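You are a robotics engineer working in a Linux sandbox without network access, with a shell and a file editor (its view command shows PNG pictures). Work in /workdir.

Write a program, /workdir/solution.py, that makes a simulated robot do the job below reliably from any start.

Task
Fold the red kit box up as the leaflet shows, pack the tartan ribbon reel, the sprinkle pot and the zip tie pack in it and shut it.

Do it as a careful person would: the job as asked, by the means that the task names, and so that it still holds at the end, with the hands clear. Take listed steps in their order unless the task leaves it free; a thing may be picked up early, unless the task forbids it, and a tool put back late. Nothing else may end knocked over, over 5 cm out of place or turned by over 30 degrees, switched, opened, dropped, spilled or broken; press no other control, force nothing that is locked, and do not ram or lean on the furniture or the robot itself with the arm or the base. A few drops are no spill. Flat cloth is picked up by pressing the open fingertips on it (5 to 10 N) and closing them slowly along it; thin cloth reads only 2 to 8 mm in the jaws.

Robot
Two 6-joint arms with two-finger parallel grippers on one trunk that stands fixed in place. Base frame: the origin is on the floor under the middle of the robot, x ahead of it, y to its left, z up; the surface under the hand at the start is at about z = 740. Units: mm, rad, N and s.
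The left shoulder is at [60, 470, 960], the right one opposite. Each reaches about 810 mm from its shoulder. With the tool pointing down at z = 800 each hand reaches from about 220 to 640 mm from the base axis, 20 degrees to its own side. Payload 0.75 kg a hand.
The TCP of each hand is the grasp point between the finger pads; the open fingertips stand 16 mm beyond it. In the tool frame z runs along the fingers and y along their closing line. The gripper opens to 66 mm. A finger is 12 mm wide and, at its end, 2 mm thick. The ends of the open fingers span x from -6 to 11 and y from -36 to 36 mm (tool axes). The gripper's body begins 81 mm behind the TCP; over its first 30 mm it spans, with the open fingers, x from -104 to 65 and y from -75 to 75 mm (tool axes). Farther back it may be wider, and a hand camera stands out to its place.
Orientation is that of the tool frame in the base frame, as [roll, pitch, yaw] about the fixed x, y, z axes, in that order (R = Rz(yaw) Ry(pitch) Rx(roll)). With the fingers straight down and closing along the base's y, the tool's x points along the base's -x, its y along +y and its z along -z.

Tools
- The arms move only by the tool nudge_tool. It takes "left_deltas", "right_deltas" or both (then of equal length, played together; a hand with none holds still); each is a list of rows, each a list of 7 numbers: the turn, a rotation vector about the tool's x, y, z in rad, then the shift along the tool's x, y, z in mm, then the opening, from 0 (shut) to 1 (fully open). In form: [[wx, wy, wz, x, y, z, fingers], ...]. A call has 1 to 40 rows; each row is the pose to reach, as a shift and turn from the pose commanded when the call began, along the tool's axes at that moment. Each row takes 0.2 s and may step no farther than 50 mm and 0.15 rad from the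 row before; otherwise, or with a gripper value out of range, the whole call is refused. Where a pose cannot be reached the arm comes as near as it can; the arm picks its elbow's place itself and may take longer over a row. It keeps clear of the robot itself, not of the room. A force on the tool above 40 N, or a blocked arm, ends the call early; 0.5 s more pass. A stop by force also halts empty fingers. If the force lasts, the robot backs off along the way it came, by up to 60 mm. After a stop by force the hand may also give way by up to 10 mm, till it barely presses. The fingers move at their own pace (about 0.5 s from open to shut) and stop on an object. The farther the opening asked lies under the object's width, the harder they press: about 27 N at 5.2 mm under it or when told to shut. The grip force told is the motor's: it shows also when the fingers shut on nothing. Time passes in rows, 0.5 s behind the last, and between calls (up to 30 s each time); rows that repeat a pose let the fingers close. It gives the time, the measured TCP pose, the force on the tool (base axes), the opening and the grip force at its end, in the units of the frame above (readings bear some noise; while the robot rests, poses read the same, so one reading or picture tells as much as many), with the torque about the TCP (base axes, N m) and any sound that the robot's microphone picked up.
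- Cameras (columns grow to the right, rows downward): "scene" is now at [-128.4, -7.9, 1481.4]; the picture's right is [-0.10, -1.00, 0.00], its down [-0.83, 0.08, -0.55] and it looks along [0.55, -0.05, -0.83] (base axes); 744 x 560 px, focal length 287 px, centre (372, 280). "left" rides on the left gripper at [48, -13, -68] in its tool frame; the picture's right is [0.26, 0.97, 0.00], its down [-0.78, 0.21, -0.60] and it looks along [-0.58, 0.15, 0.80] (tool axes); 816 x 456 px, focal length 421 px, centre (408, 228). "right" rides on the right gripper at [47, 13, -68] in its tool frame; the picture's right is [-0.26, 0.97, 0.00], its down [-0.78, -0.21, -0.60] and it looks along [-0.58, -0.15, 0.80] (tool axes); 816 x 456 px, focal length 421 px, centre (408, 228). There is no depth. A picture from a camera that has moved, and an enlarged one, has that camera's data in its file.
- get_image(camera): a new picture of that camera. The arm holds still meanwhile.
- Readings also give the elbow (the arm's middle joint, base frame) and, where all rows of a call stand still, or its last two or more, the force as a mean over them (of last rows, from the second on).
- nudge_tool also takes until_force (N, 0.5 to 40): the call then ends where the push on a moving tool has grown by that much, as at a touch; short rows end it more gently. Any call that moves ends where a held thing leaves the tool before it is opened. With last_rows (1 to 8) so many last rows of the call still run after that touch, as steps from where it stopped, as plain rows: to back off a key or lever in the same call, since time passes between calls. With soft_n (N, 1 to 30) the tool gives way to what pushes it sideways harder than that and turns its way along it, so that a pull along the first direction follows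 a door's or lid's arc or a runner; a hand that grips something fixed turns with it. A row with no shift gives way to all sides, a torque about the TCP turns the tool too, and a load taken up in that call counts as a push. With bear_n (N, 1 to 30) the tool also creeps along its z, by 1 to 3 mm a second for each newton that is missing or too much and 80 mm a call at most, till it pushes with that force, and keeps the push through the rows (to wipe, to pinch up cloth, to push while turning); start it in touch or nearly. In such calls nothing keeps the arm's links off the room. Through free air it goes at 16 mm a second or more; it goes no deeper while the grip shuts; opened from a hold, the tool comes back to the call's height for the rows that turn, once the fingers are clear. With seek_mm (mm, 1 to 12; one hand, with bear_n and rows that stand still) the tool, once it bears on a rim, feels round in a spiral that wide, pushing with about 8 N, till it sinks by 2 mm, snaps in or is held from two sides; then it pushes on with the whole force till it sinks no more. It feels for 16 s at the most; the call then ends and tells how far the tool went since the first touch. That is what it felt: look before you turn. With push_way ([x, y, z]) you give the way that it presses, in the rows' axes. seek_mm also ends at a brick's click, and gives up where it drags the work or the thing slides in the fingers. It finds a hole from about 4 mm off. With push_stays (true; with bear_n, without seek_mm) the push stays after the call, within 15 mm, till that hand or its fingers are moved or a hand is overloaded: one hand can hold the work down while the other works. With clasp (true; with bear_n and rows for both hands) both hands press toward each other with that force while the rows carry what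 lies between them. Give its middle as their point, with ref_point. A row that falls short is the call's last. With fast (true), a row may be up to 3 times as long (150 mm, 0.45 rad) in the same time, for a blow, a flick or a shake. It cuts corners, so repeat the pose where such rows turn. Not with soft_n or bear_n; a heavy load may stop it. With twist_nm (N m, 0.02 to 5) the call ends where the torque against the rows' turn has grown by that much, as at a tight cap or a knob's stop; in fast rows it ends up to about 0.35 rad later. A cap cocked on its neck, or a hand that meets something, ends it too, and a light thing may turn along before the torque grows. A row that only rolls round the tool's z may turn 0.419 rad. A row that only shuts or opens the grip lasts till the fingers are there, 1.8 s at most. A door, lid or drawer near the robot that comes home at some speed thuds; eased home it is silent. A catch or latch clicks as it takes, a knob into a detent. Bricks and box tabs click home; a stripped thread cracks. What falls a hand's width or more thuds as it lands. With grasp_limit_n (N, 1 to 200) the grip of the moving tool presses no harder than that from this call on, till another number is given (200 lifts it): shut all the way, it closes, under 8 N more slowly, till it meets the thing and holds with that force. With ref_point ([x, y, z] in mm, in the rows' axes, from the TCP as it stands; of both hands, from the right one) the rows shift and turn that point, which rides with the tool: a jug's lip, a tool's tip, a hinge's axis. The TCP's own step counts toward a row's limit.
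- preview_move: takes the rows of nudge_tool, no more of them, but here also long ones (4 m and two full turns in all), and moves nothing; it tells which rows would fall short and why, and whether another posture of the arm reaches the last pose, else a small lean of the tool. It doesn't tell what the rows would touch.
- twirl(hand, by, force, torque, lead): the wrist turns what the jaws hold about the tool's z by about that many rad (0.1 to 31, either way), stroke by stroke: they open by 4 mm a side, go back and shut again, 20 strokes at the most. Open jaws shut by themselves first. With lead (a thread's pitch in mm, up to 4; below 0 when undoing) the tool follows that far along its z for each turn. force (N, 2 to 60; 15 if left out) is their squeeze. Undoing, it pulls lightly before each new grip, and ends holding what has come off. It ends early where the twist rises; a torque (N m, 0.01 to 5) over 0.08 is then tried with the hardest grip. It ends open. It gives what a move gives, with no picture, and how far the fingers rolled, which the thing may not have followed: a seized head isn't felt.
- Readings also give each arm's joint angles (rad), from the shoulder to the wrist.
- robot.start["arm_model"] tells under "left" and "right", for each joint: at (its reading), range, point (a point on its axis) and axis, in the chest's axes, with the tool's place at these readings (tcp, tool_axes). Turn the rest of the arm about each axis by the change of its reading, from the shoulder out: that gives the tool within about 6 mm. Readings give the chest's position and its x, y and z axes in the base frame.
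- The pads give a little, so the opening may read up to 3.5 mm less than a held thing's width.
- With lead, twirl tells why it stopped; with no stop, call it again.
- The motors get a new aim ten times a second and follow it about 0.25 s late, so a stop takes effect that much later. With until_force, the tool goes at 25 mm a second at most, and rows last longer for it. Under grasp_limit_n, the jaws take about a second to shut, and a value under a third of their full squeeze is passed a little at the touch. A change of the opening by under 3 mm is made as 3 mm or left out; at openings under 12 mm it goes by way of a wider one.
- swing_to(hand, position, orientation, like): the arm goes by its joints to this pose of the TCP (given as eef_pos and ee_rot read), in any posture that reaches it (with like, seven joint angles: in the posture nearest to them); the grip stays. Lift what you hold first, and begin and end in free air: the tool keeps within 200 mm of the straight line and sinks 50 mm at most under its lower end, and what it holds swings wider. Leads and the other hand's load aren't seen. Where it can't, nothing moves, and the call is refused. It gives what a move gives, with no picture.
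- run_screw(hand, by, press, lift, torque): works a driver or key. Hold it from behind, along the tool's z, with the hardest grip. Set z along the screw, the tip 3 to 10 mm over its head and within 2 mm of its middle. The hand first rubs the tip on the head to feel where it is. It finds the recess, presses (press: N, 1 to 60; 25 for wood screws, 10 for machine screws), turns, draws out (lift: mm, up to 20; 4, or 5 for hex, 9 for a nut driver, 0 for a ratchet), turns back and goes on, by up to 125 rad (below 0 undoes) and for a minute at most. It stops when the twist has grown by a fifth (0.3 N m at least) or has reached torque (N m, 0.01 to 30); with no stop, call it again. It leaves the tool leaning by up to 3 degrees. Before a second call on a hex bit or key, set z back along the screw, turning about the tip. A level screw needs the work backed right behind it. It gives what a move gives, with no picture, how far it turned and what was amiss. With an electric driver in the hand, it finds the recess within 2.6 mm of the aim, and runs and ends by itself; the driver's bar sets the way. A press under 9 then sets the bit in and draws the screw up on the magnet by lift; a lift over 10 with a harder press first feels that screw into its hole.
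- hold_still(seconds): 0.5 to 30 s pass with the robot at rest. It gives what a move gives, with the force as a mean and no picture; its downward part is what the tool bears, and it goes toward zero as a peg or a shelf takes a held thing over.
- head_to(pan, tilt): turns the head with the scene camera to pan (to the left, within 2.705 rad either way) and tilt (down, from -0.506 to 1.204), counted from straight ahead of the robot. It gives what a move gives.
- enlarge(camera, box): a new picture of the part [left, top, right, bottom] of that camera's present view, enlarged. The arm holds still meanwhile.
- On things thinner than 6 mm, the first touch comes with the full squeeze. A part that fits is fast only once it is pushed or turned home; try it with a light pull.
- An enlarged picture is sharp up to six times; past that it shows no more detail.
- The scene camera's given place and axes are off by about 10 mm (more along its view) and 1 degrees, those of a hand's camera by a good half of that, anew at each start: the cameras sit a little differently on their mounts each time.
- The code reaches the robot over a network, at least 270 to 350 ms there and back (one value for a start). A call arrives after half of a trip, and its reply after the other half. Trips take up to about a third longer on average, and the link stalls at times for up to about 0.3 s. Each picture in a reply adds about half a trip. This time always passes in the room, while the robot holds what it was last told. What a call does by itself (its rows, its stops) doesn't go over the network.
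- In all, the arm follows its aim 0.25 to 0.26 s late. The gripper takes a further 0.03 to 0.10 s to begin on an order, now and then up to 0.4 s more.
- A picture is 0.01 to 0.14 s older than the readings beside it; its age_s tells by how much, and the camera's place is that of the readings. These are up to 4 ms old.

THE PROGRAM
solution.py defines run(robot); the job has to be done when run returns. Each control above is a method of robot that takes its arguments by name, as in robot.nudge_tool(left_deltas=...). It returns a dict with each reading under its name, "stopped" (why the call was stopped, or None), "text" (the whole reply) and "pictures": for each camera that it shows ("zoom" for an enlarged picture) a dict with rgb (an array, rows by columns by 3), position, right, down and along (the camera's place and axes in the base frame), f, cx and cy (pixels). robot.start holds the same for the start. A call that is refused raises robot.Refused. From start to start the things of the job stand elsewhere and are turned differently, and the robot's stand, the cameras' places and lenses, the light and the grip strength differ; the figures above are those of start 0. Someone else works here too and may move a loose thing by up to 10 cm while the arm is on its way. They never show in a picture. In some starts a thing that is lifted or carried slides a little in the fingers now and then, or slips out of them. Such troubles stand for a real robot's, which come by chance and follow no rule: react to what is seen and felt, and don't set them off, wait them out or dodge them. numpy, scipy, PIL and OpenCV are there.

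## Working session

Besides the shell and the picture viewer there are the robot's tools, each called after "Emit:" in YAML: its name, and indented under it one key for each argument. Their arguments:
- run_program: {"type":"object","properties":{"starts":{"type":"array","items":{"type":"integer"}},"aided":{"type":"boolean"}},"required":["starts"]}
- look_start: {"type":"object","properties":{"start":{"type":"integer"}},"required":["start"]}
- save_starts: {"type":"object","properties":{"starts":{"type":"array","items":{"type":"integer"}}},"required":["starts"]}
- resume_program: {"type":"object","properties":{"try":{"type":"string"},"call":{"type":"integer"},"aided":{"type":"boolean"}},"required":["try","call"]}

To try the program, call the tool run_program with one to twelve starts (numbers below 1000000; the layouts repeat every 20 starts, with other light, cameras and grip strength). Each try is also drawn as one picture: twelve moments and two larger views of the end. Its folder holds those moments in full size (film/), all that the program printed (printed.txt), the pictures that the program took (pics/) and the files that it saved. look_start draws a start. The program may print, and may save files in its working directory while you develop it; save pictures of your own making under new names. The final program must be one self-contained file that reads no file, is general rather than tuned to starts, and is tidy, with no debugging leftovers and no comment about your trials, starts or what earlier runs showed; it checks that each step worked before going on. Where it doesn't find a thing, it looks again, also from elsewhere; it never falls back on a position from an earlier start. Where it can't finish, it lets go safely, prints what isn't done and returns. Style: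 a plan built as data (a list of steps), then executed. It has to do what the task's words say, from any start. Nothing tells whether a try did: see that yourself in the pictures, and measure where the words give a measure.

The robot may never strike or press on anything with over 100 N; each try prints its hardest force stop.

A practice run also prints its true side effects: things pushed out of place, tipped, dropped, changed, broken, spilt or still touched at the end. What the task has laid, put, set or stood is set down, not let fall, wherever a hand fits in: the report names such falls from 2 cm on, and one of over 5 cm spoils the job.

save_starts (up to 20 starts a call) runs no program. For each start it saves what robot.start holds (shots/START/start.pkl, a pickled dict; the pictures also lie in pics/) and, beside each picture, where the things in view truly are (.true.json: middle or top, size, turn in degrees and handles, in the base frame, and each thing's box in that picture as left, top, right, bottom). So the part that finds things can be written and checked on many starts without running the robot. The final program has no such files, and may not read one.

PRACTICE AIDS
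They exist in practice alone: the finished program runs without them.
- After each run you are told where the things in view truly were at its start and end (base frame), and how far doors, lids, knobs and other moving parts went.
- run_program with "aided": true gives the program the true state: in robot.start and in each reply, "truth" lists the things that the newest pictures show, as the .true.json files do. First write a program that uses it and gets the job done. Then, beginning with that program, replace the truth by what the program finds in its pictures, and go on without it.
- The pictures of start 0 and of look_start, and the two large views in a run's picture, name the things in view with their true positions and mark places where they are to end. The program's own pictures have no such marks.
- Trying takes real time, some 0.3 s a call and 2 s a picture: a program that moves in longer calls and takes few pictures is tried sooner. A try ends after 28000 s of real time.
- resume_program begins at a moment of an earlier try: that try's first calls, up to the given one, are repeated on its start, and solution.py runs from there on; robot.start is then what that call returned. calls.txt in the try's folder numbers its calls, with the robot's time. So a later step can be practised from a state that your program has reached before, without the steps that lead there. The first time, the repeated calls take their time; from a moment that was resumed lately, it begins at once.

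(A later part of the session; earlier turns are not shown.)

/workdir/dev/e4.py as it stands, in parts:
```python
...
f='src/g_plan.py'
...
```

Emit:
run_program:
  starts: [150,151,152,153,154,155,156,157,158,160]
  aided: false

```text
start 150: the program ran to its end; ended at 1099 s after 385 calls; force stops 0; side effects: none; picture: runs/128_start150/film.png
truly, at the start (base frame, mm): red kit box middle [380.0, -127.0, 741.0], turned 177.0 degrees; tartan ribbon reel middle [304.0, 261.0, 756.0], turned -92.0 degrees; red kit box inside top [380.0, -129.0, 743.0], turned 177.0 degrees; sprinkle pot middle [389.0, 258.0, 757.0], turned -92.0 degrees; zip tie pack middle [474.0, 254.0, 754.0], turned -92.0 degrees; trims tray middle [394.0, 258.0, 746.0], turned -92.0 degrees; red kit box right front ear middle [264.0, 5.0, 741.0], turned to -0.0 degrees (shut 90.0, open 0.0); red kit box right side middle [258.0, -122.0, 741.0], turned to 0.0 degrees (shut 90.0, open 0.0); red kit box front wall middle [386.0, 0.0, 741.0], turned to -0.0 degrees (shut 90.0, open 0.0); red kit box wall top middle [387.0, 29.0, 741.0], turned to -0.0 degrees (shut 90.0, open 0.0); red kit box inner wall middle [388.0, 57.0, 741.0], turned to 0.0 degrees (shut 90.0, open 0.0); red kit box right back ear middle [253.0, -249.0, 741.0], turned to 0.0 degrees (shut 90.0, open 0.0); towel middle [480.0, 433.0, 761.0], its own corners [[614.0, 447.0, 742.0], [541.0, 495.0, 741.0], [345.0, 369.0, 763.0], [471.0, 448.0, 783.0]], 21% lying open; red kit box back wall middle [374.0, -254.0, 741.0], turned to -0.0 degrees (shut 90.0, open 0.0); red kit box left front ear middle [507.0, -5.0, 741.0], turned to -0.0 degrees (shut 90.0, open 0.0); red kit box left side middle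 [502.0, -133.0, 741.0], turned to 0.0 degrees (shut 90.0, open 0.0)
truly, at the end (base frame, mm): red kit box middle [341.0, -74.0, 741.0], turned 180.0 degrees; tartan ribbon reel middle [376.0, -107.0, 755.0], turned -174.0 degrees; zip tie pack middle [300.0, -80.0, 753.0], turned -91.0 degrees; towel middle [480.0, 433.0, 761.0], its own corners [[614.0, 447.0, 742.0], [541.0, 495.0, 741.0], [345.0, 369.0, 763.0], [471.0, 448.0, 783.0]], 21% lying open; red t-shirt middle [524.0, -703.0, 772.0], its own corners (two of the hem, then the upper outer ends) [[520.0, -624.0, 741.0], [528.0, -696.0, 741.0], [426.0, -752.0, 741.0], [601.0, -648.0, 741.0]], the middle of its top edge [501.0, -787.0, 745.0], 21% lying open; trims tray middle [394.0, 258.0, 746.0], turned -92.0 degrees
truly, parts that move: red kit box right front ear turns from 90 (shut) to 0 (open) degrees: -0 at the start, -50.9 to 135 on the way, 89.6 at the end; red kit box right side turns from 90 (shut) to 0 (open) degrees: 0 at the start, 0 to 153.8 on the way, 90.2 at the end; red kit box front wall turns from 90 (shut) to 0 (open) degrees: -0 at the start, -0 to 89.9 on the way, 89.4 at the end; red kit box wall top turns from 90 (shut) to 0 (open) degrees: -0 at the start, -0.1 to 97.7 on the way, 88.9 at the end; red kit box inner wall turns from 90 (shut) to 0 (open) degrees: 0 at the start, -1.6 to 103.9 on the way, 90.3 at the end; red kit box right back ear turns from 90 (shut) to 0 (open) degrees: 0 at the start, -51.3 to 137.4 on the way, 89.7 at the end; red kit box back wall turns from 90 (shut) to 0 (open) degrees: -0 at the start, -0.2 to 90.5 on the way, 87.7 at the end; red kit box left front ear turns from 90 (shut) to 0 (open) degrees: -0 at the start, -76.8 to 139.8 on the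 way, 89.6 at the end

start 151: the program ran to its end; ended at 1481 s after 544 calls; force stops 1, the hardest at 40 N; side effects: none; picture: runs/128_start151/film.png
truly, at the start (base frame, mm): red kit box middle [304.0, -124.0, 741.0], turned 161.0 degrees; tartan ribbon reel middle [292.0, 197.0, 756.0], turned -96.0 degrees; red kit box inside top [304.0, -126.0, 743.0], turned 161.0 degrees; sprinkle pot middle [376.0, 188.0, 757.0], turned -96.0 degrees; zip tie pack middle [461.0, 179.0, 754.0], turned -96.0 degrees; trims tray middle [381.0, 188.0, 746.0], turned -96.0 degrees; red kit box inner wall middle [366.0, 50.0, 741.0], turned to 0.0 degrees (shut 90.0, open 0.0); red kit box wall top middle [356.0, 23.0, 741.0], turned to -0.0 degrees (shut 90.0, open 0.0); towel middle [430.0, 383.0, 761.0], its own corners [[564.0, 397.0, 742.0], [491.0, 445.0, 741.0], [295.0, 319.0, 763.0], [421.0, 398.0, 783.0]], 21% lying open; red kit box front wall middle [347.0, -4.0, 741.0], turned to -0.0 degrees (shut 90.0, open 0.0); red kit box left side middle [420.0, -165.0, 741.0], turned to 0.0 degrees (shut 90.0, open 0.0); red kit box back wall middle [262.0, -244.0, 741.0], turned to -0.0 degrees (shut 90.0, open 0.0); red kit box right front ear middle [232.0, 37.0, 741.0], turned to -0.0 degrees (shut 90.0, open 0.0); red kit box right side middle [189.0, -83.0, 741.0], turned to 0.0 degrees (shut 90.0, open 0.0); red kit box left back ear middle [377.0, -284.0, 741.0], turned to 0.0 degrees (shut 90.0, open 0.0); red kit box left front ear middle [462.0, -44.0, 741.0], turned to -0.0 degrees (shut 90.0, open 0.0)
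truly, at the end (base frame, mm): red kit box middle [337.0, -66.0, 741.0], turned 180.0 degrees; tartan ribbon reel middle [367.0, -99.0, 755.0], turned -50.0 degrees; sprinkle pot middle [363.0, -33.0, 756.0], turned -78.0 degrees; zip tie pack middle [293.0, -69.0, 753.0], turned -90.0 degrees; towel middle [430.0, 383.0, 761.0], its own corners [[564.0, 397.0, 742.0], [491.0, 445.0, 741.0], [295.0, 319.0, 763.0], [421.0, 398.0, 783.0]], 21% lying open; red t-shirt middle [474.0, -753.0, 772.0], its own corners (two of the hem, then the upper outer ends) [[470.0, -674.0, 741.0], [478.0, -746.0, 741.0], [376.0, -802.0, 741.0], [551.0, -698.0, 741.0]], the middle of its top edge [451.0, -837.0, 745.0], 21% lying open; trims tray middle [381.0, 188.0, 746.0], turned -96.0 degrees
truly, parts that move: red kit box inner wall turns from 90 (shut) to 0 (open) degrees: 0 at the start, -0.2 to 103.2 on the way, 90.3 at the end; red kit box wall top turns from 90 (shut) to 0 (open) degrees: -0 at the start, -0.4 to 96.9 on the way, 88.9 at the end; red kit box front wall turns from 90 (shut) to 0 (open) degrees: -0 at the start, -0 to 90.3 on the way, 89.4 at the end; red kit box left side turns from 90 (shut) to 0 (open) degrees: 0 at the start, 0 to 162.5 on the way, 90.5 at the end; red kit box back wall turns from 90 (shut) to 0 (open) degrees: -0 at the start, -0.5 to 90.6 on the way, 87.8 at the end; red kit box right front ear turns from 90 (shut) to 0 (open) degrees: -0 at the start, -70.2 to 122.9 on the way, 89.6 at the end; red kit box right side turns from 90 (shut) to 0 (open) degrees: 0 at the start, 0 to 159.7 on the way, 90 at the end; red kit box left back ear turns from 90 (shut) to 0 (open) degrees: 0 at the start, -78.8 to 141.7 on the way, 91.5 at the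 end
Trying to tuck the inner wall in: a hand was blocked.

start 152: the program ran to its end; ended at 1188 s after 428 calls; force stops 1, the hardest at 40 N; side effects: none; picture: runs/128_start152/film.png
truly, at the start (base frame, mm): red kit box middle [331.0, -275.0, 741.0], turned 170.0 degrees; tartan ribbon reel middle [374.0, 95.0, 756.0], turned -92.0 degrees; red kit box inside top [330.0, -276.0, 743.0], turned 170.0 degrees; sprinkle pot middle [458.0, 92.0, 757.0], turned -92.0 degrees; zip tie pack middle [543.0, 89.0, 754.0], turned -92.0 degrees; red kit box front wall middle [352.0, -149.0, 741.0], turned to -0.0 degrees (shut 90.0, open 0.0); red kit box wall top middle [357.0, -121.0, 741.0], turned to -0.0 degrees (shut 90.0, open 0.0); red kit box right front ear middle [232.0, -129.0, 741.0], turned to -0.0 degrees (shut 90.0, open 0.0); red kit box inner wall middle [362.0, -93.0, 741.0], turned to 0.0 degrees (shut 90.0, open 0.0); red kit box right side middle [210.0, -254.0, 741.0], turned to -0.0 degrees (shut 90.0, open 0.0); red kit box left front ear middle [472.0, -169.0, 741.0], turned to -0.0 degrees (shut 90.0, open 0.0); red kit box left side middle [451.0, -295.0, 741.0], turned to 0.0 degrees (shut 90.0, open 0.0); trims tray middle [463.0, 92.0, 746.0], turned -92.0 degrees; red kit box back wall middle [310.0, -400.0, 741.0], turned to -0.0 degrees (shut 90.0, open 0.0); red kit box left back ear middle [430.0, -420.0, 741.0], turned to 0.0 degrees (shut 90.0, open 0.0); towel middle [480.0, 283.0, 761.0], its own corners [[614.0, 297.0, 742.0], [541.0, 345.0, 741.0], [345.0, 219.0, 763.0], [471.0, 298.0, 783.0]], 21% lying open
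truly, at the end (base frame, mm): red kit box middle [326.0, -102.0, 741.0], turned -178.0 degrees; zip tie pack middle [285.0, -105.0, 753.0], turned -87.0 degrees; towel middle [480.0, 283.0, 761.0], its own corners [[614.0, 297.0, 742.0], [541.0, 345.0, 741.0], [345.0, 219.0, 763.0], [471.0, 298.0, 783.0]], 21% lying open; red t-shirt middle [524.0, -853.0, 772.0], its own corners (two of the hem, then the upper outer ends) [[520.0, -774.0, 741.0], [528.0, -846.0, 741.0], [426.0, -902.0, 741.0], [601.0, -798.0, 741.0]], the middle of its top edge [501.0, -937.0, 745.0], 21% lying open; red kit box back wall middle [330.0, -204.0, 767.0], turned to 87.8 degrees (shut 90.0, open 0.0); red kit box right back ear middle [262.0, -203.0, 767.0], turned to 89.5 degrees (shut 90.0, open 0.0); red kit box left back ear middle [398.0, -197.0, 767.0], turned to 91.1 degrees (shut 90.0, open 0.0)
truly, parts that move: red kit box front wall turns from 90 (shut) to 0 (open) degrees: -0 at the start, -0 to 90.5 on the way, 89.5 at the end; red kit box wall top turns from 90 (shut) to 0 (open) degrees: -0 at the start, -0.1 to 96.7 on the way, 91 at the end; red kit box right front ear turns from 90 (shut) to 0 (open) degrees: -0 at the start, -42.9 to 144.9 on the way, 89.6 at the end; red kit box inner wall turns from 90 (shut) to 0 (open) degrees: 0 at the start, 0 to 103.5 on the way, 88.2 at the end; red kit box right side turns from 90 (shut) to 0 (open) degrees: -0 at the start, -0 to 151.6 on the way, 90.2 at the end; red kit box left front ear turns from 90 (shut) to 0 (open) degrees: -0 at the start, -78.8 to 139.8 on the way, 89.6 at the end; red kit box left side turns from 90 (shut) to 0 (open) degrees: 0 at the start, 0 to 162.5 on the way, 90.3 at the end; red kit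 box back wall turns from 90 (shut) to 0 (open) degrees: -0 at the start, -0 to 90.6 on the way, 87.8 at the end
Trying to raise the front wall: a hand was blocked.

start 153: the program ran to its end; ended at 1200 s after 437 calls; force stops 1, the hardest at 46 N; side effects: none; picture: runs/128_start153/film.png
truly, at the start (base frame, mm): red kit box middle [331.0, -87.0, 741.0], turned 160.0 degrees; tartan ribbon reel middle [303.0, 220.0, 756.0], turned -89.0 degrees; red kit box inside top [330.0, -88.0, 743.0], turned 160.0 degrees; sprinkle pot middle [388.0, 221.0, 757.0], turned -89.0 degrees; zip tie pack middle [473.0, 223.0, 754.0], turned -89.0 degrees; red kit box front wall middle [374.0, 33.0, 741.0], turned to -0.0 degrees (shut 90.0, open 0.0); red kit box left side middle [446.0, -128.0, 741.0], turned to 0.0 degrees (shut 90.0, open 0.0); red kit box wall top middle [384.0, 60.0, 741.0], turned to -0.0 degrees (shut 90.0, open 0.0); red kit box right side middle [216.0, -45.0, 741.0], turned to 0.0 degrees (shut 90.0, open 0.0); red kit box left front ear middle [489.0, -8.0, 741.0], turned to -0.0 degrees (shut 90.0, open 0.0); red kit box inner wall middle [393.0, 87.0, 741.0], turned to -0.0 degrees (shut 90.0, open 0.0); red kit box back wall middle [288.0, -206.0, 741.0], turned to -0.0 degrees (shut 90.0, open 0.0); red kit box right front ear middle [259.0, 75.0, 741.0], turned to 0.0 degrees (shut 90.0, open 0.0); trims tray middle [393.0, 222.0, 746.0], turned -89.0 degrees; red kit box left back ear middle [403.0, -247.0, 741.0], turned to 0.0 degrees (shut 90.0, open 0.0); towel middle [480.0, 433.0, 761.0], its own corners [[614.0, 447.0, 742.0], [541.0, 495.0, 741.0], [345.0, 369.0, 763.0], [471.0, 448.0, 783.0]],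 21% lying open
truly, at the end (base frame, mm): red kit box middle [335.0, -69.0, 741.0], turned -178.0 degrees; tartan ribbon reel middle [368.0, -98.0, 755.0], turned -165.0 degrees; zip tie pack middle [294.0, -86.0, 753.0], turned -88.0 degrees; towel middle [480.0, 433.0, 761.0], its own corners [[614.0, 447.0, 742.0], [541.0, 495.0, 741.0], [345.0, 369.0, 763.0], [471.0, 448.0, 783.0]], 21% lying open; red t-shirt middle [524.0, -703.0, 772.0], its own corners (two of the hem, then the upper outer ends) [[520.0, -624.0, 741.0], [528.0, -696.0, 741.0], [426.0, -752.0, 741.0], [601.0, -648.0, 741.0]], the middle of its top edge [501.0, -787.0, 745.0], 21% lying open; trims tray middle [393.0, 224.0, 746.0], turned -90.0 degrees
truly, parts that move: red kit box front wall turns from 90 (shut) to 0 (open) degrees: -0 at the start, -0 to 90.3 on the way, 89.4 at the end; red kit box left side turns from 90 (shut) to 0 (open) degrees: 0 at the start, 0 to 162.3 on the way, 91.1 at the end; red kit box wall top turns from 90 (shut) to 0 (open) degrees: -0 at the start, -0.1 to 97.3 on the way, 87.7 at the end; red kit box right side turns from 90 (shut) to 0 (open) degrees: 0 at the start, 0 to 154.6 on the way, 90 at the end; red kit box left front ear turns from 90 (shut) to 0 (open) degrees: -0 at the start, -78.5 to 128.5 on the way, 89.6 at the end; red kit box inner wall turns from 90 (shut) to 0 (open) degrees: -0 at the start, -0 to 108.3 on the way, 91.5 at the end; red kit box back wall turns from 90 (shut) to 0 (open) degrees: -0 at the start, -0.1 to 90.5 on the way, 87.7 at the end; red kit box right front ear turns from 90 (shut) to 0 (open) degrees: 0 at the start, -53.2 to 135.7 on the way, 89.6 at the end
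Trying to raise the front wall: a hand was blocked.

start 154: the program ran to its end; ended at 1197 s after 400 calls; force stops 0; side effects: none; picture: runs/128_start154/film.png
truly, at the start (base frame, mm): red kit box middle [374.0, -83.0, 741.0], turned -180.0 degrees; tartan ribbon reel middle [309.0, 228.0, 756.0], turned -92.0 degrees; red kit box inside top [374.0, -85.0, 743.0], turned -180.0 degrees; sprinkle pot middle [394.0, 225.0, 757.0], turned -92.0 degrees; zip tie pack middle [479.0, 222.0, 754.0], turned -92.0 degrees; red kit box right side middle [252.0, -84.0, 741.0], turned to 0.0 degrees (shut 90.0, open 0.0); red kit box back wall middle [375.0, -210.0, 741.0], turned to -0.0 degrees (shut 90.0, open 0.0); red kit box right back ear middle [253.0, -211.0, 741.0], turned to 0.0 degrees (shut 90.0, open 0.0); trims tray middle [399.0, 225.0, 746.0], turned -92.0 degrees; red kit box front wall middle [373.0, 44.0, 741.0], turned to -0.0 degrees (shut 90.0, open 0.0); red kit box left side middle [496.0, -82.0, 741.0], turned to 0.0 degrees (shut 90.0, open 0.0); red kit box inner wall middle [373.0, 101.0, 741.0], turned to 0.0 degrees (shut 90.0, open 0.0); red kit box right front ear middle [251.0, 44.0, 741.0], turned to -0.0 degrees (shut 90.0, open 0.0); red kit box wall top middle [373.0, 73.0, 741.0], turned to -0.0 degrees (shut 90.0, open 0.0); red kit box left back ear middle [497.0, -209.0, 741.0], turned to 0.0 degrees (shut 90.0, open 0.0); red kit box left front ear middle [495.0, 45.0, 741.0], turned to -0.0 degrees (shut 90.0, open 0.0)
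truly, at the end (base frame, mm): red kit box middle [338.0, -71.0, 741.0], turned -177.0 degrees; tartan ribbon reel middle [371.0, -100.0, 755.0], turned -169.0 degrees; zip tie pack middle [297.0, -77.0, 753.0], turned -87.0 degrees; towel middle [480.0, 433.0, 761.0], its own corners [[614.0, 448.0, 742.0], [541.0, 495.0, 741.0], [345.0, 369.0, 763.0], [470.0, 448.0, 783.0]], 21% lying open; red t-shirt middle [525.0, -703.0, 772.0], its own corners (two of the hem, then the upper outer ends) [[520.0, -624.0, 741.0], [528.0, -696.0, 741.0], [426.0, -752.0, 741.0], [602.0, -648.0, 741.0]], the middle of its top edge [502.0, -787.0, 745.0], 21% lying open; trims tray middle [399.0, 225.0, 746.0], turned -92.0 degrees
truly, parts that move: red kit box right side turns from 90 (shut) to 0 (open) degrees: 0 at the start, 0 to 158.1 on the way, 90.2 at the end; red kit box back wall turns from 90 (shut) to 0 (open) degrees: -0 at the start, -0.1 to 90.6 on the way, 87.8 at the end; red kit box right back ear turns from 90 (shut) to 0 (open) degrees: 0 at the start, -65.3 to 152.6 on the way, 90.8 at the end; red kit box front wall turns from 90 (shut) to 0 (open) degrees: -0 at the start, -0 to 90.1 on the way, 89.5 at the end; red kit box left side turns from 90 (shut) to 0 (open) degrees: 0 at the start, 0 to 162.6 on the way, 91.5 at the end; red kit box inner wall turns from 90 (shut) to 0 (open) degrees: 0 at the start, 0 to 106.6 on the way, 89.9 at the end; red kit box right front ear turns from 90 (shut) to 0 (open) degrees: -0 at the start, -64.9 to 128.6 on the way, 89.6 at the end; red kit box wall top turns from 90 (shut) to 0 (open) degrees: -0 at the start, -0.1 to 95.9 on the way, 89.3 at the end

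start 155: the program ran to its end; ended at 1153 s after 411 calls; force stops 1, the hardest at 40 N; side effects: none; picture: runs/128_start155/film.png
truly, at the start (base frame, mm): red kit box middle [375.0, -117.0, 741.0], turned -165.0 degrees; tartan ribbon reel middle [300.0, 203.0, 756.0], turned -95.0 degrees; red kit box inside top [376.0, -119.0, 743.0], turned -165.0 degrees; sprinkle pot middle [385.0, 196.0, 757.0], turned -95.0 degrees; zip tie pack middle [470.0, 189.0, 754.0], turned -95.0 degrees; towel middle [430.0, 383.0, 761.0], its own corners [[564.0, 398.0, 742.0], [491.0, 445.0, 741.0], [295.0, 319.0, 763.0], [420.0, 398.0, 783.0]], 21% lying open; red kit box right side middle [257.0, -149.0, 741.0], turned to 0.0 degrees (shut 90.0, open 0.0); red kit box right front ear middle [224.0, -26.0, 741.0], turned to -0.0 degrees (shut 90.0, open 0.0); trims tray middle [390.0, 196.0, 746.0], turned -95.0 degrees; red kit box front wall middle [342.0, 5.0, 741.0], turned to -0.0 degrees (shut 90.0, open 0.0); red kit box wall top middle [335.0, 33.0, 741.0], turned to -0.0 degrees (shut 90.0, open 0.0); red kit box inner wall middle [328.0, 61.0, 741.0], turned to 0.0 degrees (shut 90.0, open 0.0); red kit box right back ear middle [290.0, -271.0, 741.0], turned to 0.0 degrees (shut 90.0, open 0.0); red kit box back wall middle [408.0, -240.0, 741.0], turned to -0.0 degrees (shut 90.0, open 0.0); red kit box left side middle [493.0, -86.0, 741.0], turned to 0.0 degrees (shut 90.0, open 0.0); red kit box left front ear middle [460.0, 37.0, 741.0], turned to -0.0 degrees (shut 90.0, open 0.0)
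truly, at the end (base frame, mm): red kit box middle [361.0, -92.0, 741.0], turned -179.0 degrees; tartan ribbon reel middle [394.0, -124.0, 755.0], turned -50.0 degrees; zip tie pack middle [319.0, -101.0, 753.0], turned -89.0 degrees; towel middle [430.0, 383.0, 761.0], its own corners [[564.0, 398.0, 742.0], [491.0, 445.0, 741.0], [295.0, 319.0, 763.0], [420.0, 398.0, 783.0]], 21% lying open; red t-shirt middle [475.0, -753.0, 772.0], its own corners (two of the hem, then the upper outer ends) [[470.0, -674.0, 741.0], [478.0, -746.0, 741.0], [376.0, -802.0, 741.0], [552.0, -698.0, 741.0]], the middle of its top edge [452.0, -837.0, 745.0], 21% lying open; trims tray middle [390.0, 196.0, 746.0], turned -95.0 degrees; red kit box back wall middle [364.0, -195.0, 767.0], turned to 87.7 degrees (shut 90.0, open 0.0); red kit box right back ear middle [296.0, -192.0, 767.0], turned to 89.5 degrees (shut 90.0, open 0.0)
truly, parts that move: red kit box right side turns from 90 (shut) to 0 (open) degrees: 0 at the start, 0 to 155.5 on the way, 90.2 at the end; red kit box right front ear turns from 90 (shut) to 0 (open) degrees: -0 at the start, -56.4 to 137 on the way, 89.6 at the end; red kit box front wall turns from 90 (shut) to 0 (open) degrees: -0 at the start, -0 to 89.9 on the way, 89.4 at the end; red kit box wall top turns from 90 (shut) to 0 (open) degrees: -0 at the start, -0.1 to 97.8 on the way, 90.3 at the end; red kit box inner wall turns from 90 (shut) to 0 (open) degrees: 0 at the start, 0 to 107.3 on the way, 88.9 at the end; red kit box right back ear turns from 90 (shut) to 0 (open) degrees: 0 at the start, -56.8 to 135.9 on the way, 89.5 at the end; red kit box back wall turns from 90 (shut) to 0 (open) degrees: -0 at the start, -0.2 to 90.5 on the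 way, 87.7 at the end; red kit box left side turns from 90 (shut) to 0 (open) degrees: 0 at the start, 0 to 161.9 on the way, 90.7 at the end
Trying to raise the front wall: a hand was blocked.

start 156: the program ran to its end; ended at 1353 s after 492 calls; force stops 0; side effects: none; picture: runs/128_start156/film.png
truly, at the start (base frame, mm): red kit box middle [358.0, -46.0, 741.0], turned 155.0 degrees; tartan ribbon reel middle [575.0, 268.0, 756.0], turned 82.0 degrees; red kit box inside top [357.0, -47.0, 743.0], turned 155.0 degrees; sprinkle pot middle [491.0, 280.0, 757.0], turned 82.0 degrees; zip tie pack middle [407.0, 292.0, 754.0], turned 82.0 degrees; towel middle [480.0, 483.0, 761.0], its own corners [[614.0, 497.0, 742.0], [541.0, 545.0, 741.0], [345.0, 419.0, 763.0], [471.0, 498.0, 783.0]], 21% lying open; trims tray middle [486.0, 281.0, 746.0], turned 82.0 degrees; red kit box right side middle [247.0, 6.0, 741.0], turned to 0.0 degrees (shut 90.0, open 0.0); red kit box back wall middle [304.0, -161.0, 741.0], turned to -0.0 degrees (shut 90.0, open 0.0); red kit box right front ear middle [301.0, 122.0, 741.0], turned to -0.0 degrees (shut 90.0, open 0.0); red kit box front wall middle [411.0, 70.0, 741.0], turned to -0.0 degrees (shut 90.0, open 0.0); red kit box wall top middle [424.0, 96.0, 741.0], turned to -0.0 degrees (shut 90.0, open 0.0); red kit box inner wall middle [436.0, 122.0, 741.0], turned to 0.0 degrees (shut 90.0, open 0.0); red kit box left side middle [468.0, -97.0, 741.0], turned to 0.0 degrees (shut 90.0, open 0.0); red kit box left back ear middle [415.0, -212.0, 741.0], turned to 0.0 degrees (shut 90.0, open 0.0); red kit box left front ear middle [522.0, 18.0, 741.0], turned to -0.0 degrees (shut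 90.0, open 0.0)
truly, at the end (base frame, mm): red kit box middle [329.0, -68.0, 741.0], turned -178.0 degrees; tartan ribbon reel middle [361.0, -110.0, 755.0], turned 36.0 degrees; zip tie pack middle [288.0, -76.0, 753.0], turned 92.0 degrees; towel middle [480.0, 483.0, 761.0], its own corners [[614.0, 497.0, 742.0], [541.0, 545.0, 741.0], [345.0, 419.0, 763.0], [471.0, 498.0, 783.0]], 21% lying open; red t-shirt middle [524.0, -653.0, 772.0], its own corners (two of the hem, then the upper outer ends) [[520.0, -574.0, 741.0], [528.0, -646.0, 741.0], [426.0, -702.0, 741.0], [601.0, -598.0, 741.0]], the middle of its top edge [501.0, -737.0, 745.0], 21% lying open; trims tray middle [486.0, 281.0, 746.0], turned 82.0 degrees
truly, parts that move: red kit box right side turns from 90 (shut) to 0 (open) degrees: 0 at the start, 0 to 153.4 on the way, 90 at the end; red kit box back wall turns from 90 (shut) to 0 (open) degrees: -0 at the start, -0.1 to 90.5 on the way, 87.7 at the end; red kit box right front ear turns from 90 (shut) to 0 (open) degrees: -0 at the start, -49.2 to 148.4 on the way, 89.6 at the end; red kit box front wall turns from 90 (shut) to 0 (open) degrees: -0 at the start, -0 to 90.5 on the way, 89.4 at the end; red kit box wall top turns from 90 (shut) to 0 (open) degrees: -0 at the start, -0.4 to 94.9 on the way, 90.1 at the end; red kit box inner wall turns from 90 (shut) to 0 (open) degrees: 0 at the start, -0.2 to 99.5 on the way, 89.1 at the end; red kit box left side turns from 90 (shut) to 0 (open) degrees: 0 at the start, 0 to 162.2 on the way, 91 at the end; red kit box left back ear turns from 90 (shut) to 0 (open) degrees: 0 at the start, -78.3 to 137.4 on the way, 90.9 at the end

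start 157: the program ran to its end; ended at 1160 s after 402 calls; force stops 0; side effects: none; picture: runs/128_start157/film.png
truly, at the start (base frame, mm): red kit box middle [292.0, -130.0, 741.0], turned 151.0 degrees; tartan ribbon reel middle [514.0, 183.0, 756.0], turned 89.0 degrees; red kit box inside top [291.0, -131.0, 743.0], turned 151.0 degrees; sprinkle pot middle [429.0, 185.0, 757.0], turned 89.0 degrees; zip tie pack middle [344.0, 186.0, 754.0], turned 89.0 degrees; red kit box front wall middle [355.0, -19.0, 741.0], turned to -0.0 degrees (shut 90.0, open 0.0); red kit box right side middle [186.0, -70.0, 741.0], turned to 0.0 degrees (shut 90.0, open 0.0); trims tray middle [424.0, 185.0, 746.0], turned 89.0 degrees; red kit box right front ear middle [248.0, 41.0, 741.0], turned to 0.0 degrees (shut 90.0, open 0.0); red kit box wall top middle [369.0, 6.0, 741.0], turned to -0.0 degrees (shut 90.0, open 0.0); red kit box inner wall middle [383.0, 31.0, 741.0], turned to -0.0 degrees (shut 90.0, open 0.0); red kit box left side middle [399.0, -190.0, 741.0], turned to -0.0 degrees (shut 90.0, open 0.0); red kit box left front ear middle [461.0, -79.0, 741.0], turned to -0.0 degrees (shut 90.0, open 0.0); red kit box back wall middle [230.0, -241.0, 741.0], turned to -0.0 degrees (shut 90.0, open 0.0); towel middle [430.0, 383.0, 761.0], its own corners [[564.0, 397.0, 742.0], [491.0, 445.0, 741.0], [295.0, 319.0, 763.0], [421.0, 398.0, 783.0]], 21% lying open; red kit box left back ear middle [336.0, -300.0, 741.0], turned to 0.0 degrees (shut 90.0, open 0.0)
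truly, at the end (base frame, mm): red kit box middle [354.0, -90.0, 741.0], turned -180.0 degrees; zip tie pack middle [313.0, -94.0, 753.0], turned -90.0 degrees; towel middle [430.0, 383.0, 761.0], its own corners [[564.0, 397.0, 742.0], [491.0, 445.0, 741.0], [295.0, 319.0, 763.0], [421.0, 398.0, 783.0]], 21% lying open; red t-shirt middle [474.0, -753.0, 772.0], its own corners (two of the hem, then the upper outer ends) [[470.0, -674.0, 741.0], [478.0, -746.0, 741.0], [376.0, -802.0, 741.0], [551.0, -698.0, 741.0]], the middle of its top edge [451.0, -837.0, 745.0], 21% lying open; trims tray middle [424.0, 185.0, 746.0], turned 89.0 degrees; red kit box back wall middle [355.0, -193.0, 767.0], turned to 87.7 degrees (shut 90.0, open 0.0)
truly, parts that move: red kit box front wall turns from 90 (shut) to 0 (open) degrees: -0 at the start, -0.1 to 90.2 on the way, 89.5 at the end; red kit box right side turns from 90 (shut) to 0 (open) degrees: 0 at the start, 0 to 159.6 on the way, 90 at the end; red kit box right front ear turns from 90 (shut) to 0 (open) degrees: 0 at the start, -69.9 to 135.2 on the way, 89.6 at the end; red kit box wall top turns from 90 (shut) to 0 (open) degrees: -0 at the start, -0.1 to 95.1 on the way, 88.1 at the end; red kit box inner wall turns from 90 (shut) to 0 (open) degrees: -0 at the start, -0 to 108.5 on the way, 91.1 at the end; red kit box left side turns from 90 (shut) to 0 (open) degrees: -0 at the start, -0 to 162.3 on the way, 91.5 at the end; red kit box left front ear turns from 90 (shut) to 0 (open) degrees: -0 at the start, -78.5 to 100.5 on the way, 89.6 at the end; red kit box back wall turns from 90 (shut) to 0 (open) degrees: -0 at the start, -0 to 90.6 on the way, 87.7 at the end

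start 158: the program ran to its end; ended at 1113 s after 392 calls; force stops 1, the hardest at 40 N; side effects: none; picture: runs/128_start158/film.png
truly, at the start (base frame, mm): red kit box middle [416.0, -93.0, 741.0], turned 151.0 degrees; tartan ribbon reel middle [302.0, 284.0, 756.0], turned -82.0 degrees; red kit box inside top [415.0, -94.0, 743.0], turned 151.0 degrees; sprinkle pot middle [386.0, 296.0, 757.0], turned -82.0 degrees; zip tie pack middle [470.0, 309.0, 754.0], turned -82.0 degrees; red kit box right side middle [309.0, -33.0, 741.0], turned to 0.0 degrees (shut 90.0, open 0.0); red kit box right front ear middle [371.0, 78.0, 741.0], turned to -0.0 degrees (shut 90.0, open 0.0); red kit box right back ear middle [248.0, -144.0, 741.0], turned to 0.0 degrees (shut 90.0, open 0.0); red kit box front wall middle [478.0, 18.0, 741.0], turned to -0.0 degrees (shut 90.0, open 0.0); red kit box wall top middle [492.0, 44.0, 741.0], turned to -0.0 degrees (shut 90.0, open 0.0); red kit box back wall middle [354.0, -204.0, 741.0], turned to -0.0 degrees (shut 90.0, open 0.0); red kit box inner wall middle [505.0, 69.0, 741.0], turned to 0.0 degrees (shut 90.0, open 0.0); trims tray middle [391.0, 297.0, 746.0], turned -82.0 degrees; red kit box right lid wing middle [195.0, -259.0, 741.0], turned to 0.0 degrees (shut 90.0, open 0.0); red kit box left side middle [523.0, -152.0, 741.0], turned to 0.0 degrees (shut 90.0, open 0.0); red kit box left front ear middle [584.0, -41.0, 741.0], turned to -0.0 degrees (shut 90.0, open 0.0)
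truly, at the end (base frame, mm): red kit box middle [329.0, -73.0, 741.0], turned -177.0 degrees; zip tie pack middle [289.0, -81.0, 753.0], turned -87.0 degrees; towel middle [480.0, 483.0, 761.0], its own corners [[614.0, 497.0, 742.0], [541.0, 545.0, 741.0], [345.0, 419.0, 763.0], [471.0, 498.0, 783.0]], 21% lying open; trims tray middle [391.0, 297.0, 746.0], turned -82.0 degrees; red t-shirt middle [524.0, -653.0, 772.0], its own corners (two of the hem, then the upper outer ends) [[520.0, -574.0, 741.0], [528.0, -646.0, 741.0], [426.0, -702.0, 741.0], [601.0, -598.0, 741.0]], the middle of its top edge [501.0, -737.0, 745.0], 21% lying open
truly, parts that move: red kit box right side turns from 90 (shut) to 0 (open) degrees: 0 at the start, 0 to 154.9 on the way, 90.1 at the end; red kit box right front ear turns from 90 (shut) to 0 (open) degrees: -0 at the start, -54.5 to 132.1 on the way, 89.6 at the end; red kit box right back ear turns from 90 (shut) to 0 (open) degrees: 0 at the start, -54.9 to 139.1 on the way, 89.5 at the end; red kit box front wall turns from 90 (shut) to 0 (open) degrees: -0 at the start, -0 to 90 on the way, 89.5 at the end; red kit box wall top turns from 90 (shut) to 0 (open) degrees: -0 at the start, -0.1 to 98 on the way, 90.6 at the end; red kit box back wall turns from 90 (shut) to 0 (open) degrees: -0 at the start, -0.1 to 90.5 on the way, 87.7 at the end; red kit box inner wall turns from 90 (shut) to 0 (open) degrees: 0 at the start, -1.4 to 103.4 on the way, 88.8 at the end; red kit box right lid wing turns from 90 (shut) to 0 (open) degrees: 0 at the start, 0 to 155.3 on the way, 93 at the end
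Trying to tuck the inner wall in: a hand was blocked.

start 160: the program ran to its end; ended at 1125 s after 383 calls; force stops 0; side effects: none; picture: runs/128_start160/film.png
truly, at the start (base frame, mm): red kit box middle [321.0, -69.0, 741.0], turned 160.0 degrees; tartan ribbon reel middle [605.0, 260.0, 756.0], turned 91.0 degrees; red kit box inside top [321.0, -70.0, 743.0], turned 160.0 degrees; sprinkle pot middle [520.0, 258.0, 757.0], turned 91.0 degrees; zip tie pack middle [435.0, 256.0, 754.0], turned 91.0 degrees; red kit box left side middle [436.0, -110.0, 741.0], turned to 0.0 degrees (shut 90.0, open 0.0); towel middle [430.0, 433.0, 761.0], its own corners [[564.0, 448.0, 742.0], [491.0, 495.0, 741.0], [295.0, 369.0, 763.0], [420.0, 448.0, 783.0]], 21% lying open; red kit box back wall middle [279.0, -189.0, 741.0], turned to -0.0 degrees (shut 90.0, open 0.0); red kit box front wall middle [364.0, 51.0, 741.0], turned to -0.0 degrees (shut 90.0, open 0.0); red kit box left back ear middle [394.0, -229.0, 741.0], turned to 0.0 degrees (shut 90.0, open 0.0); red kit box right side middle [206.0, -28.0, 741.0], turned to 0.0 degrees (shut 90.0, open 0.0); red kit box left front ear middle [479.0, 11.0, 741.0], turned to -0.0 degrees (shut 90.0, open 0.0); red kit box wall top middle [374.0, 78.0, 741.0], turned to -0.0 degrees (shut 90.0, open 0.0); trims tray middle [515.0, 258.0, 746.0], turned 91.0 degrees; red kit box inner wall middle [383.0, 105.0, 741.0], turned to 0.0 degrees (shut 90.0, open 0.0); red kit box right front ear middle [249.0, 92.0, 741.0], turned to -0.0 degrees (shut 90.0, open 0.0)
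truly, at the end (base frame, mm): red kit box middle [374.0, -76.0, 741.0], turned -179.0 degrees; zip tie pack middle [332.0, -82.0, 753.0], turned 91.0 degrees; towel middle [430.0, 433.0, 761.0], its own corners [[564.0, 448.0, 742.0], [491.0, 495.0, 741.0], [295.0, 369.0, 763.0], [420.0, 448.0, 783.0]], 21% lying open; red t-shirt middle [475.0, -703.0, 772.0], its own corners (two of the hem, then the upper outer ends) [[470.0, -624.0, 741.0], [478.0, -696.0, 741.0], [376.0, -752.0, 741.0], [552.0, -648.0, 741.0]], the middle of its top edge [452.0, -787.0, 745.0], 21% lying open; trims tray middle [515.0, 258.0, 746.0], turned 91.0 degrees
truly, parts that move: red kit box left side turns from 90 (shut) to 0 (open) degrees: 0 at the start, 0 to 162.2 on the way, 90.7 at the end; red kit box back wall turns from 90 (shut) to 0 (open) degrees: -0 at the start, -0.1 to 90.5 on the way, 87.7 at the end; red kit box front wall turns from 90 (shut) to 0 (open) degrees: -0 at the start, -0 to 90.1 on the way, 89.5 at the end; red kit box left back ear turns from 90 (shut) to 0 (open) degrees: 0 at the start, -77.7 to 136.7 on the way, 89.5 at the end; red kit box right side turns from 90 (shut) to 0 (open) degrees: 0 at the start, 0 to 157.3 on the way, 90.1 at the end; red kit box left front ear turns from 90 (shut) to 0 (open) degrees: -0 at the start, -78.1 to 121.4 on the way, 89.6 at the end; red kit box wall top turns from 90 (shut) to 0 (open) degrees: -0 at the start, -0.1 to 96.3 on the way, 84.7 at the end; red kit box inner wall turns from 90 (shut) to 0 (open) degrees: 0 at the start, 0 to 109.1 on the way, 94.5 at the end
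```

```bash
cd /workdir
ls runs/128_start150 runs/128_start150/film; ls runs/128_start150/pics | tail -4; head -c 600 runs/128_start153/calls.txt; for s in 151 152 153 155 158; do echo == $s; grep -n -i -E "stop|block" runs/128_start$s/calls.txt | cut -c1-260 | head -4; done
```

```text
runs/128_start150:
calls.txt
film
film.png
pics
printed.txt
solution.py

runs/128_start150/film:
00_0s.png
01_33s.png
02_70s.png
03_109s.png
04_158s.png
05_232s.png
06_377s.png
07_533s.png
08_698s.png
09_822s.png
10_963s.png
11_1099s.png
430_zoom.json
430_zoom.png
439_zoom.json
439_zoom.png
1 1.6 s swing_to
2 4.1 s swing_to
3 4.4 s get_image
4 5.1 s enlarge
5 5.6 s get_image
6 7.1 s enlarge
7 14.2 s nudge_tool
8 15.6 s hold_still
9 15.9 s get_image
10 20.0 s nudge_tool
11 21.4 s hold_still
12 21.7 s get_image
13 27.7 s nudge_tool
14 29.2 s hold_still
15 29.5 s get_image
16 31.9 s nudge_tool
17 33.3 s hold_still
18 33.6 s get_image
19 37.4 s nudge_tool
20 38.8 s hold_still
21 39.1 s get_image
22 42.9 s nudge_tool
23 44.4 s hold_still
24 44.8 s get_image
25 49.0 s nudge_tool
26 50.4 s hold_still
27 50.7 s get_image
28 53.8 s nudge_tool
29 55.2 s hold_still
30 55.5 s get_image
31 62== 151
== 152
== 153
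== 155
== 158
```

```bash
cd /workdir && cat > dev/ends.py <<'E'
import sys,glob,cv2,numpy as np
tiles=[]
for d in sorted(glob.glob('/workdir/runs/%s_start*'%sys.argv[1])):
    z=sorted(glob.glob(d+'/pics/*_zoom.png'),key=lambda f:int(f.split('/')[-1].split('_')[0]))[-1]
    im=cv2.imread(z); h,w=im.shape[:2]
    im=cv2.resize(im,(480,360),interpolation=cv2.INTER_AREA)
    cv2.putText(im,d.split('start')[-1],(8,28),0,0.9,(255,255,255),2); tiles.append(im)
while len(tiles)%4: tiles.append(0*tiles[0])
cv2.imwrite('/tmp/ends.png',np.vstack([np.hstack(tiles[i:i+4]) for i in range(0,len(tiles),4)]))
E
python3 dev/ends.py 128
```

```text
(no output)
```

View /tmp/ends.png

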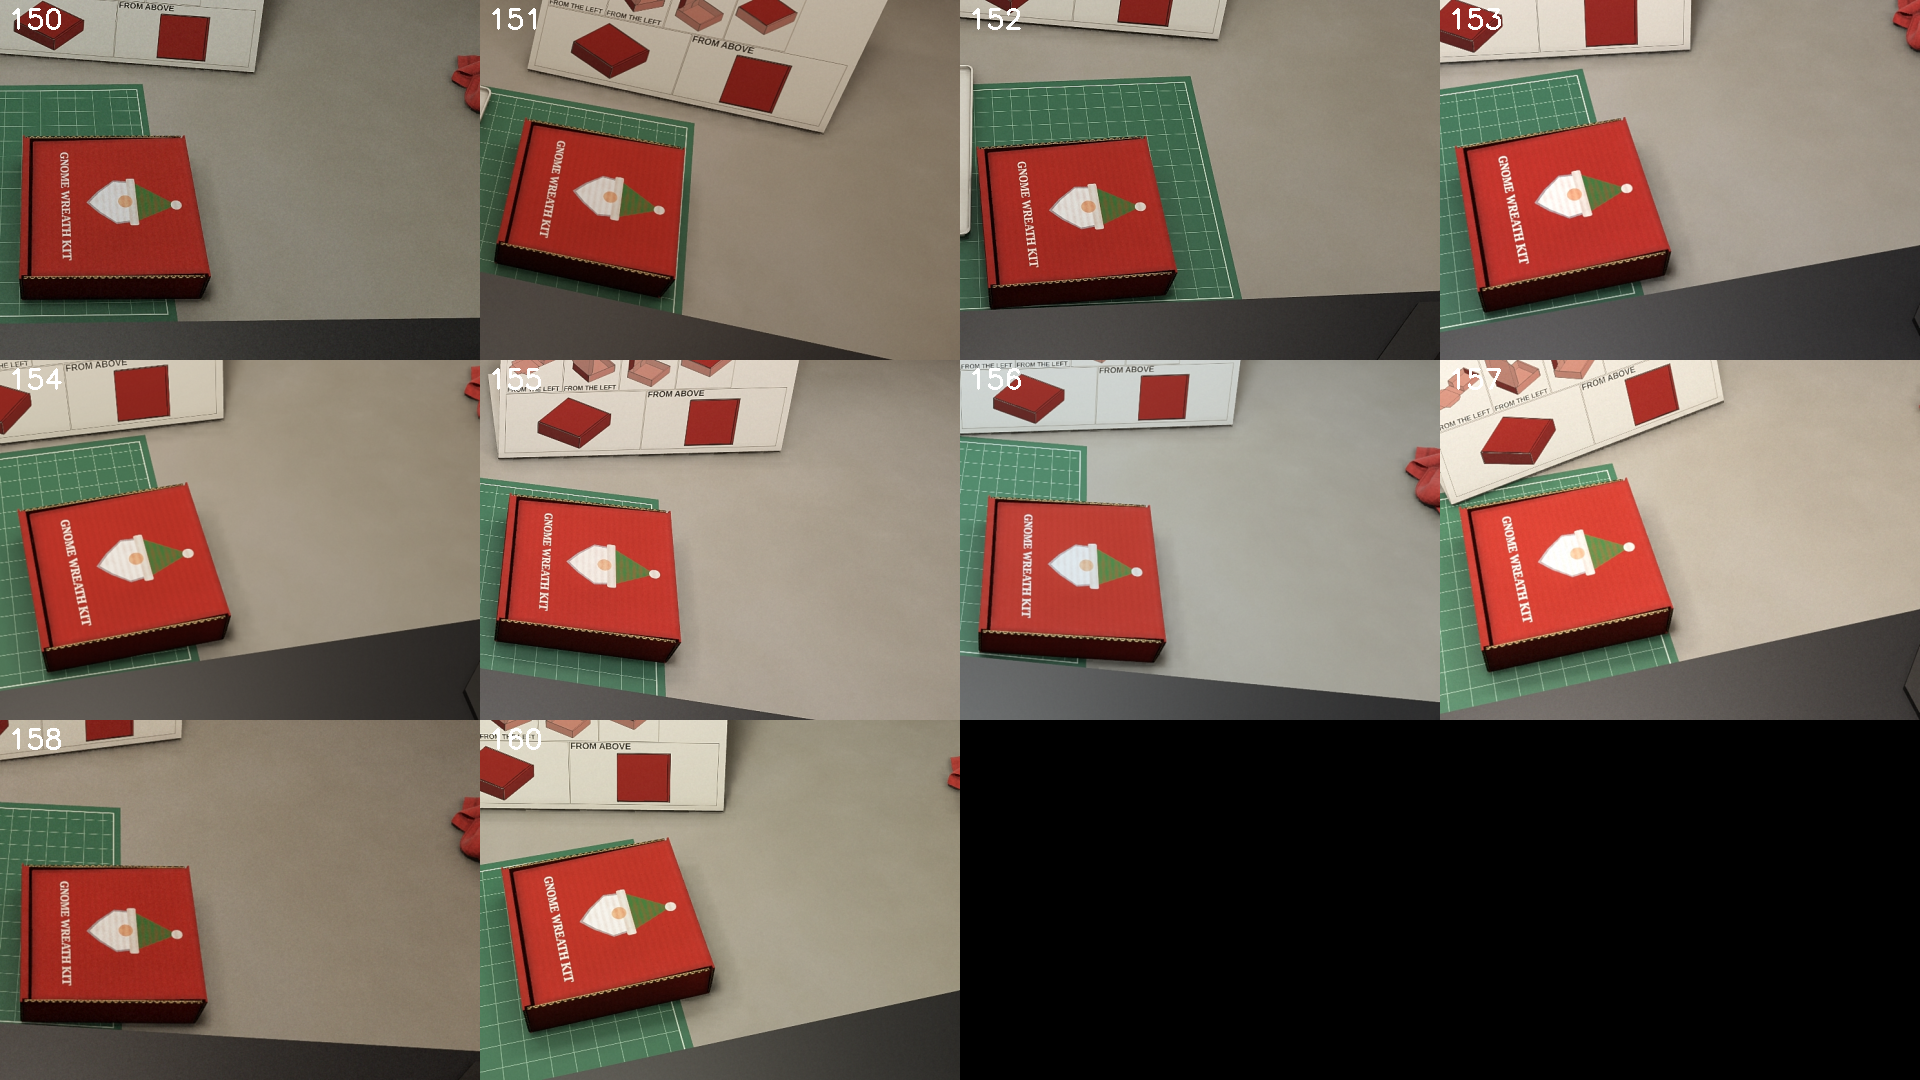

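```bash
cd /workdir && cat > dev/packed.py <<'E'
import sys,glob,cv2,numpy as np
tiles=[]
for d in sorted(glob.glob('/workdir/runs/%s_start*'%sys.argv[1])):
    zs=sorted(glob.glob(d+'/pics/*_zoom.png'),key=lambda f:int(f.split('/')[-1].split('_')[0]))[-12:]
    def yellow(f):
        b,g,r=cv2.split(cv2.imread(f).astype(int)); return (((np.minimum(r,g)-b)>60)&(g>0.6*r)).sum()
    ys=[yellow(f) for f in zs]; k=max(i for i,y in enumerate(ys) if y>0.6*max(ys))
    im=cv2.resize(cv2.imread(zs[k]),(400,300),interpolation=cv2.INTER_AREA)
    cv2.putText(im,d.split('start')[-1],(8,28),0,0.9,(255,255,255),2); tiles.append(im)
while len(tiles)%4: tiles.append(0*tiles[0])
cv2.imwrite('/tmp/packed.png',np.vstack([np.hstack(tiles[i:i+4]) for i in range(0,len(tiles),4)]))
E
python3 dev/packed.py 128; for s in 151 152 153 155 158; do echo == $s; n=$(awk '$4=="swing_to" && $1>80{print $1; exit}' runs/128_start$s/calls.txt); sed -n "$((n-22)),$((n))p" runs/128_start$s/calls.txt | awk '{printf "%s:%s:%s ", $1,$2,substr($4,1,3)}'; echo; done
```

```text
== 151
366:934.3:nud 367:941.0:nud 368:947.5:nud 369:947.8:enl 370:949.4:nud 371:951.4:nud 372:953.1:nud 373:953.6:enl 374:954.9:nud 375:955.3:enl 376:957.7:nud 377:960.2:nud 378:960.7:enl 379:962.2:nud 380:964.5:nud 381:965.0:enl 382:969.1:nud 383:978.1:nud 384:981.8:nud 385:984.5:nud 386:987.2:nud 387:991.5:nud 388:992.6:swi 
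== 152
219:590.0:nud 220:597.9:nud 221:599.7:nud 222:600.1:enl 223:601.6:nud 224:603.7:nud 225:605.4:nud 226:605.7:enl 227:607.2:nud 228:607.6:enl 229:609.9:nud 230:614.8:nud 231:615.2:enl 232:616.8:nud 233:619.3:nud 234:619.6:enl 235:623.3:nud 236:626.8:nud 237:628.3:nud 238:630.9:nud 239:633.6:nud 240:637.7:nud 241:638.9:swi 
== 153
217:582.2:nud 218:582.6:enl 219:584.6:nud 220:587.0:nud 221:587.4:enl 222:588.8:nud 223:591.3:nud 224:591.6:enl 225:595.8:nud 226:599.2:nud 227:600.4:nud 228:602.4:nud 229:604.2:nud 230:606.9:nud 231:609.5:nud 232:616.2:nud 233:616.5:enl 234:618.1:nud 235:620.5:nud 236:623.1:nud 237:626.0:nud 238:629.5:nud 239:630.6:swi 
== 155
213:568.0:nud 214:570.1:nud 215:570.4:enl 216:575.1:nud 217:584.0:nud 218:592.9:nud 219:595.9:nud 220:596.2:enl 221:601.9:nud 222:602.2:enl 223:604.8:nud 224:613.1:nud 225:613.4:enl 226:614.9:nud 227:617.3:nud 228:617.6:enl 229:621.9:nud 230:625.3:nud 231:626.8:nud 232:629.4:nud 233:632.0:nud 234:635.9:nud 235:636.9:swi 
== 158
220:588.1:nud 221:589.9:nud 222:592.2:nud 223:598.8:nud 224:599.2:enl 225:599.9:enl 226:602.7:nud 227:610.0:nud 228:610.3:enl 229:612.0:nud 230:614.2:nud 231:614.6:enl 232:617.0:nud 233:625.8:nud 234:630.6:nud 235:631.9:nud 236:633.0:nud 237:636.4:nud 238:637.5:nud 239:640.2:nud 240:642.9:nud 241:647.0:nud 242:648.0:swi 
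```

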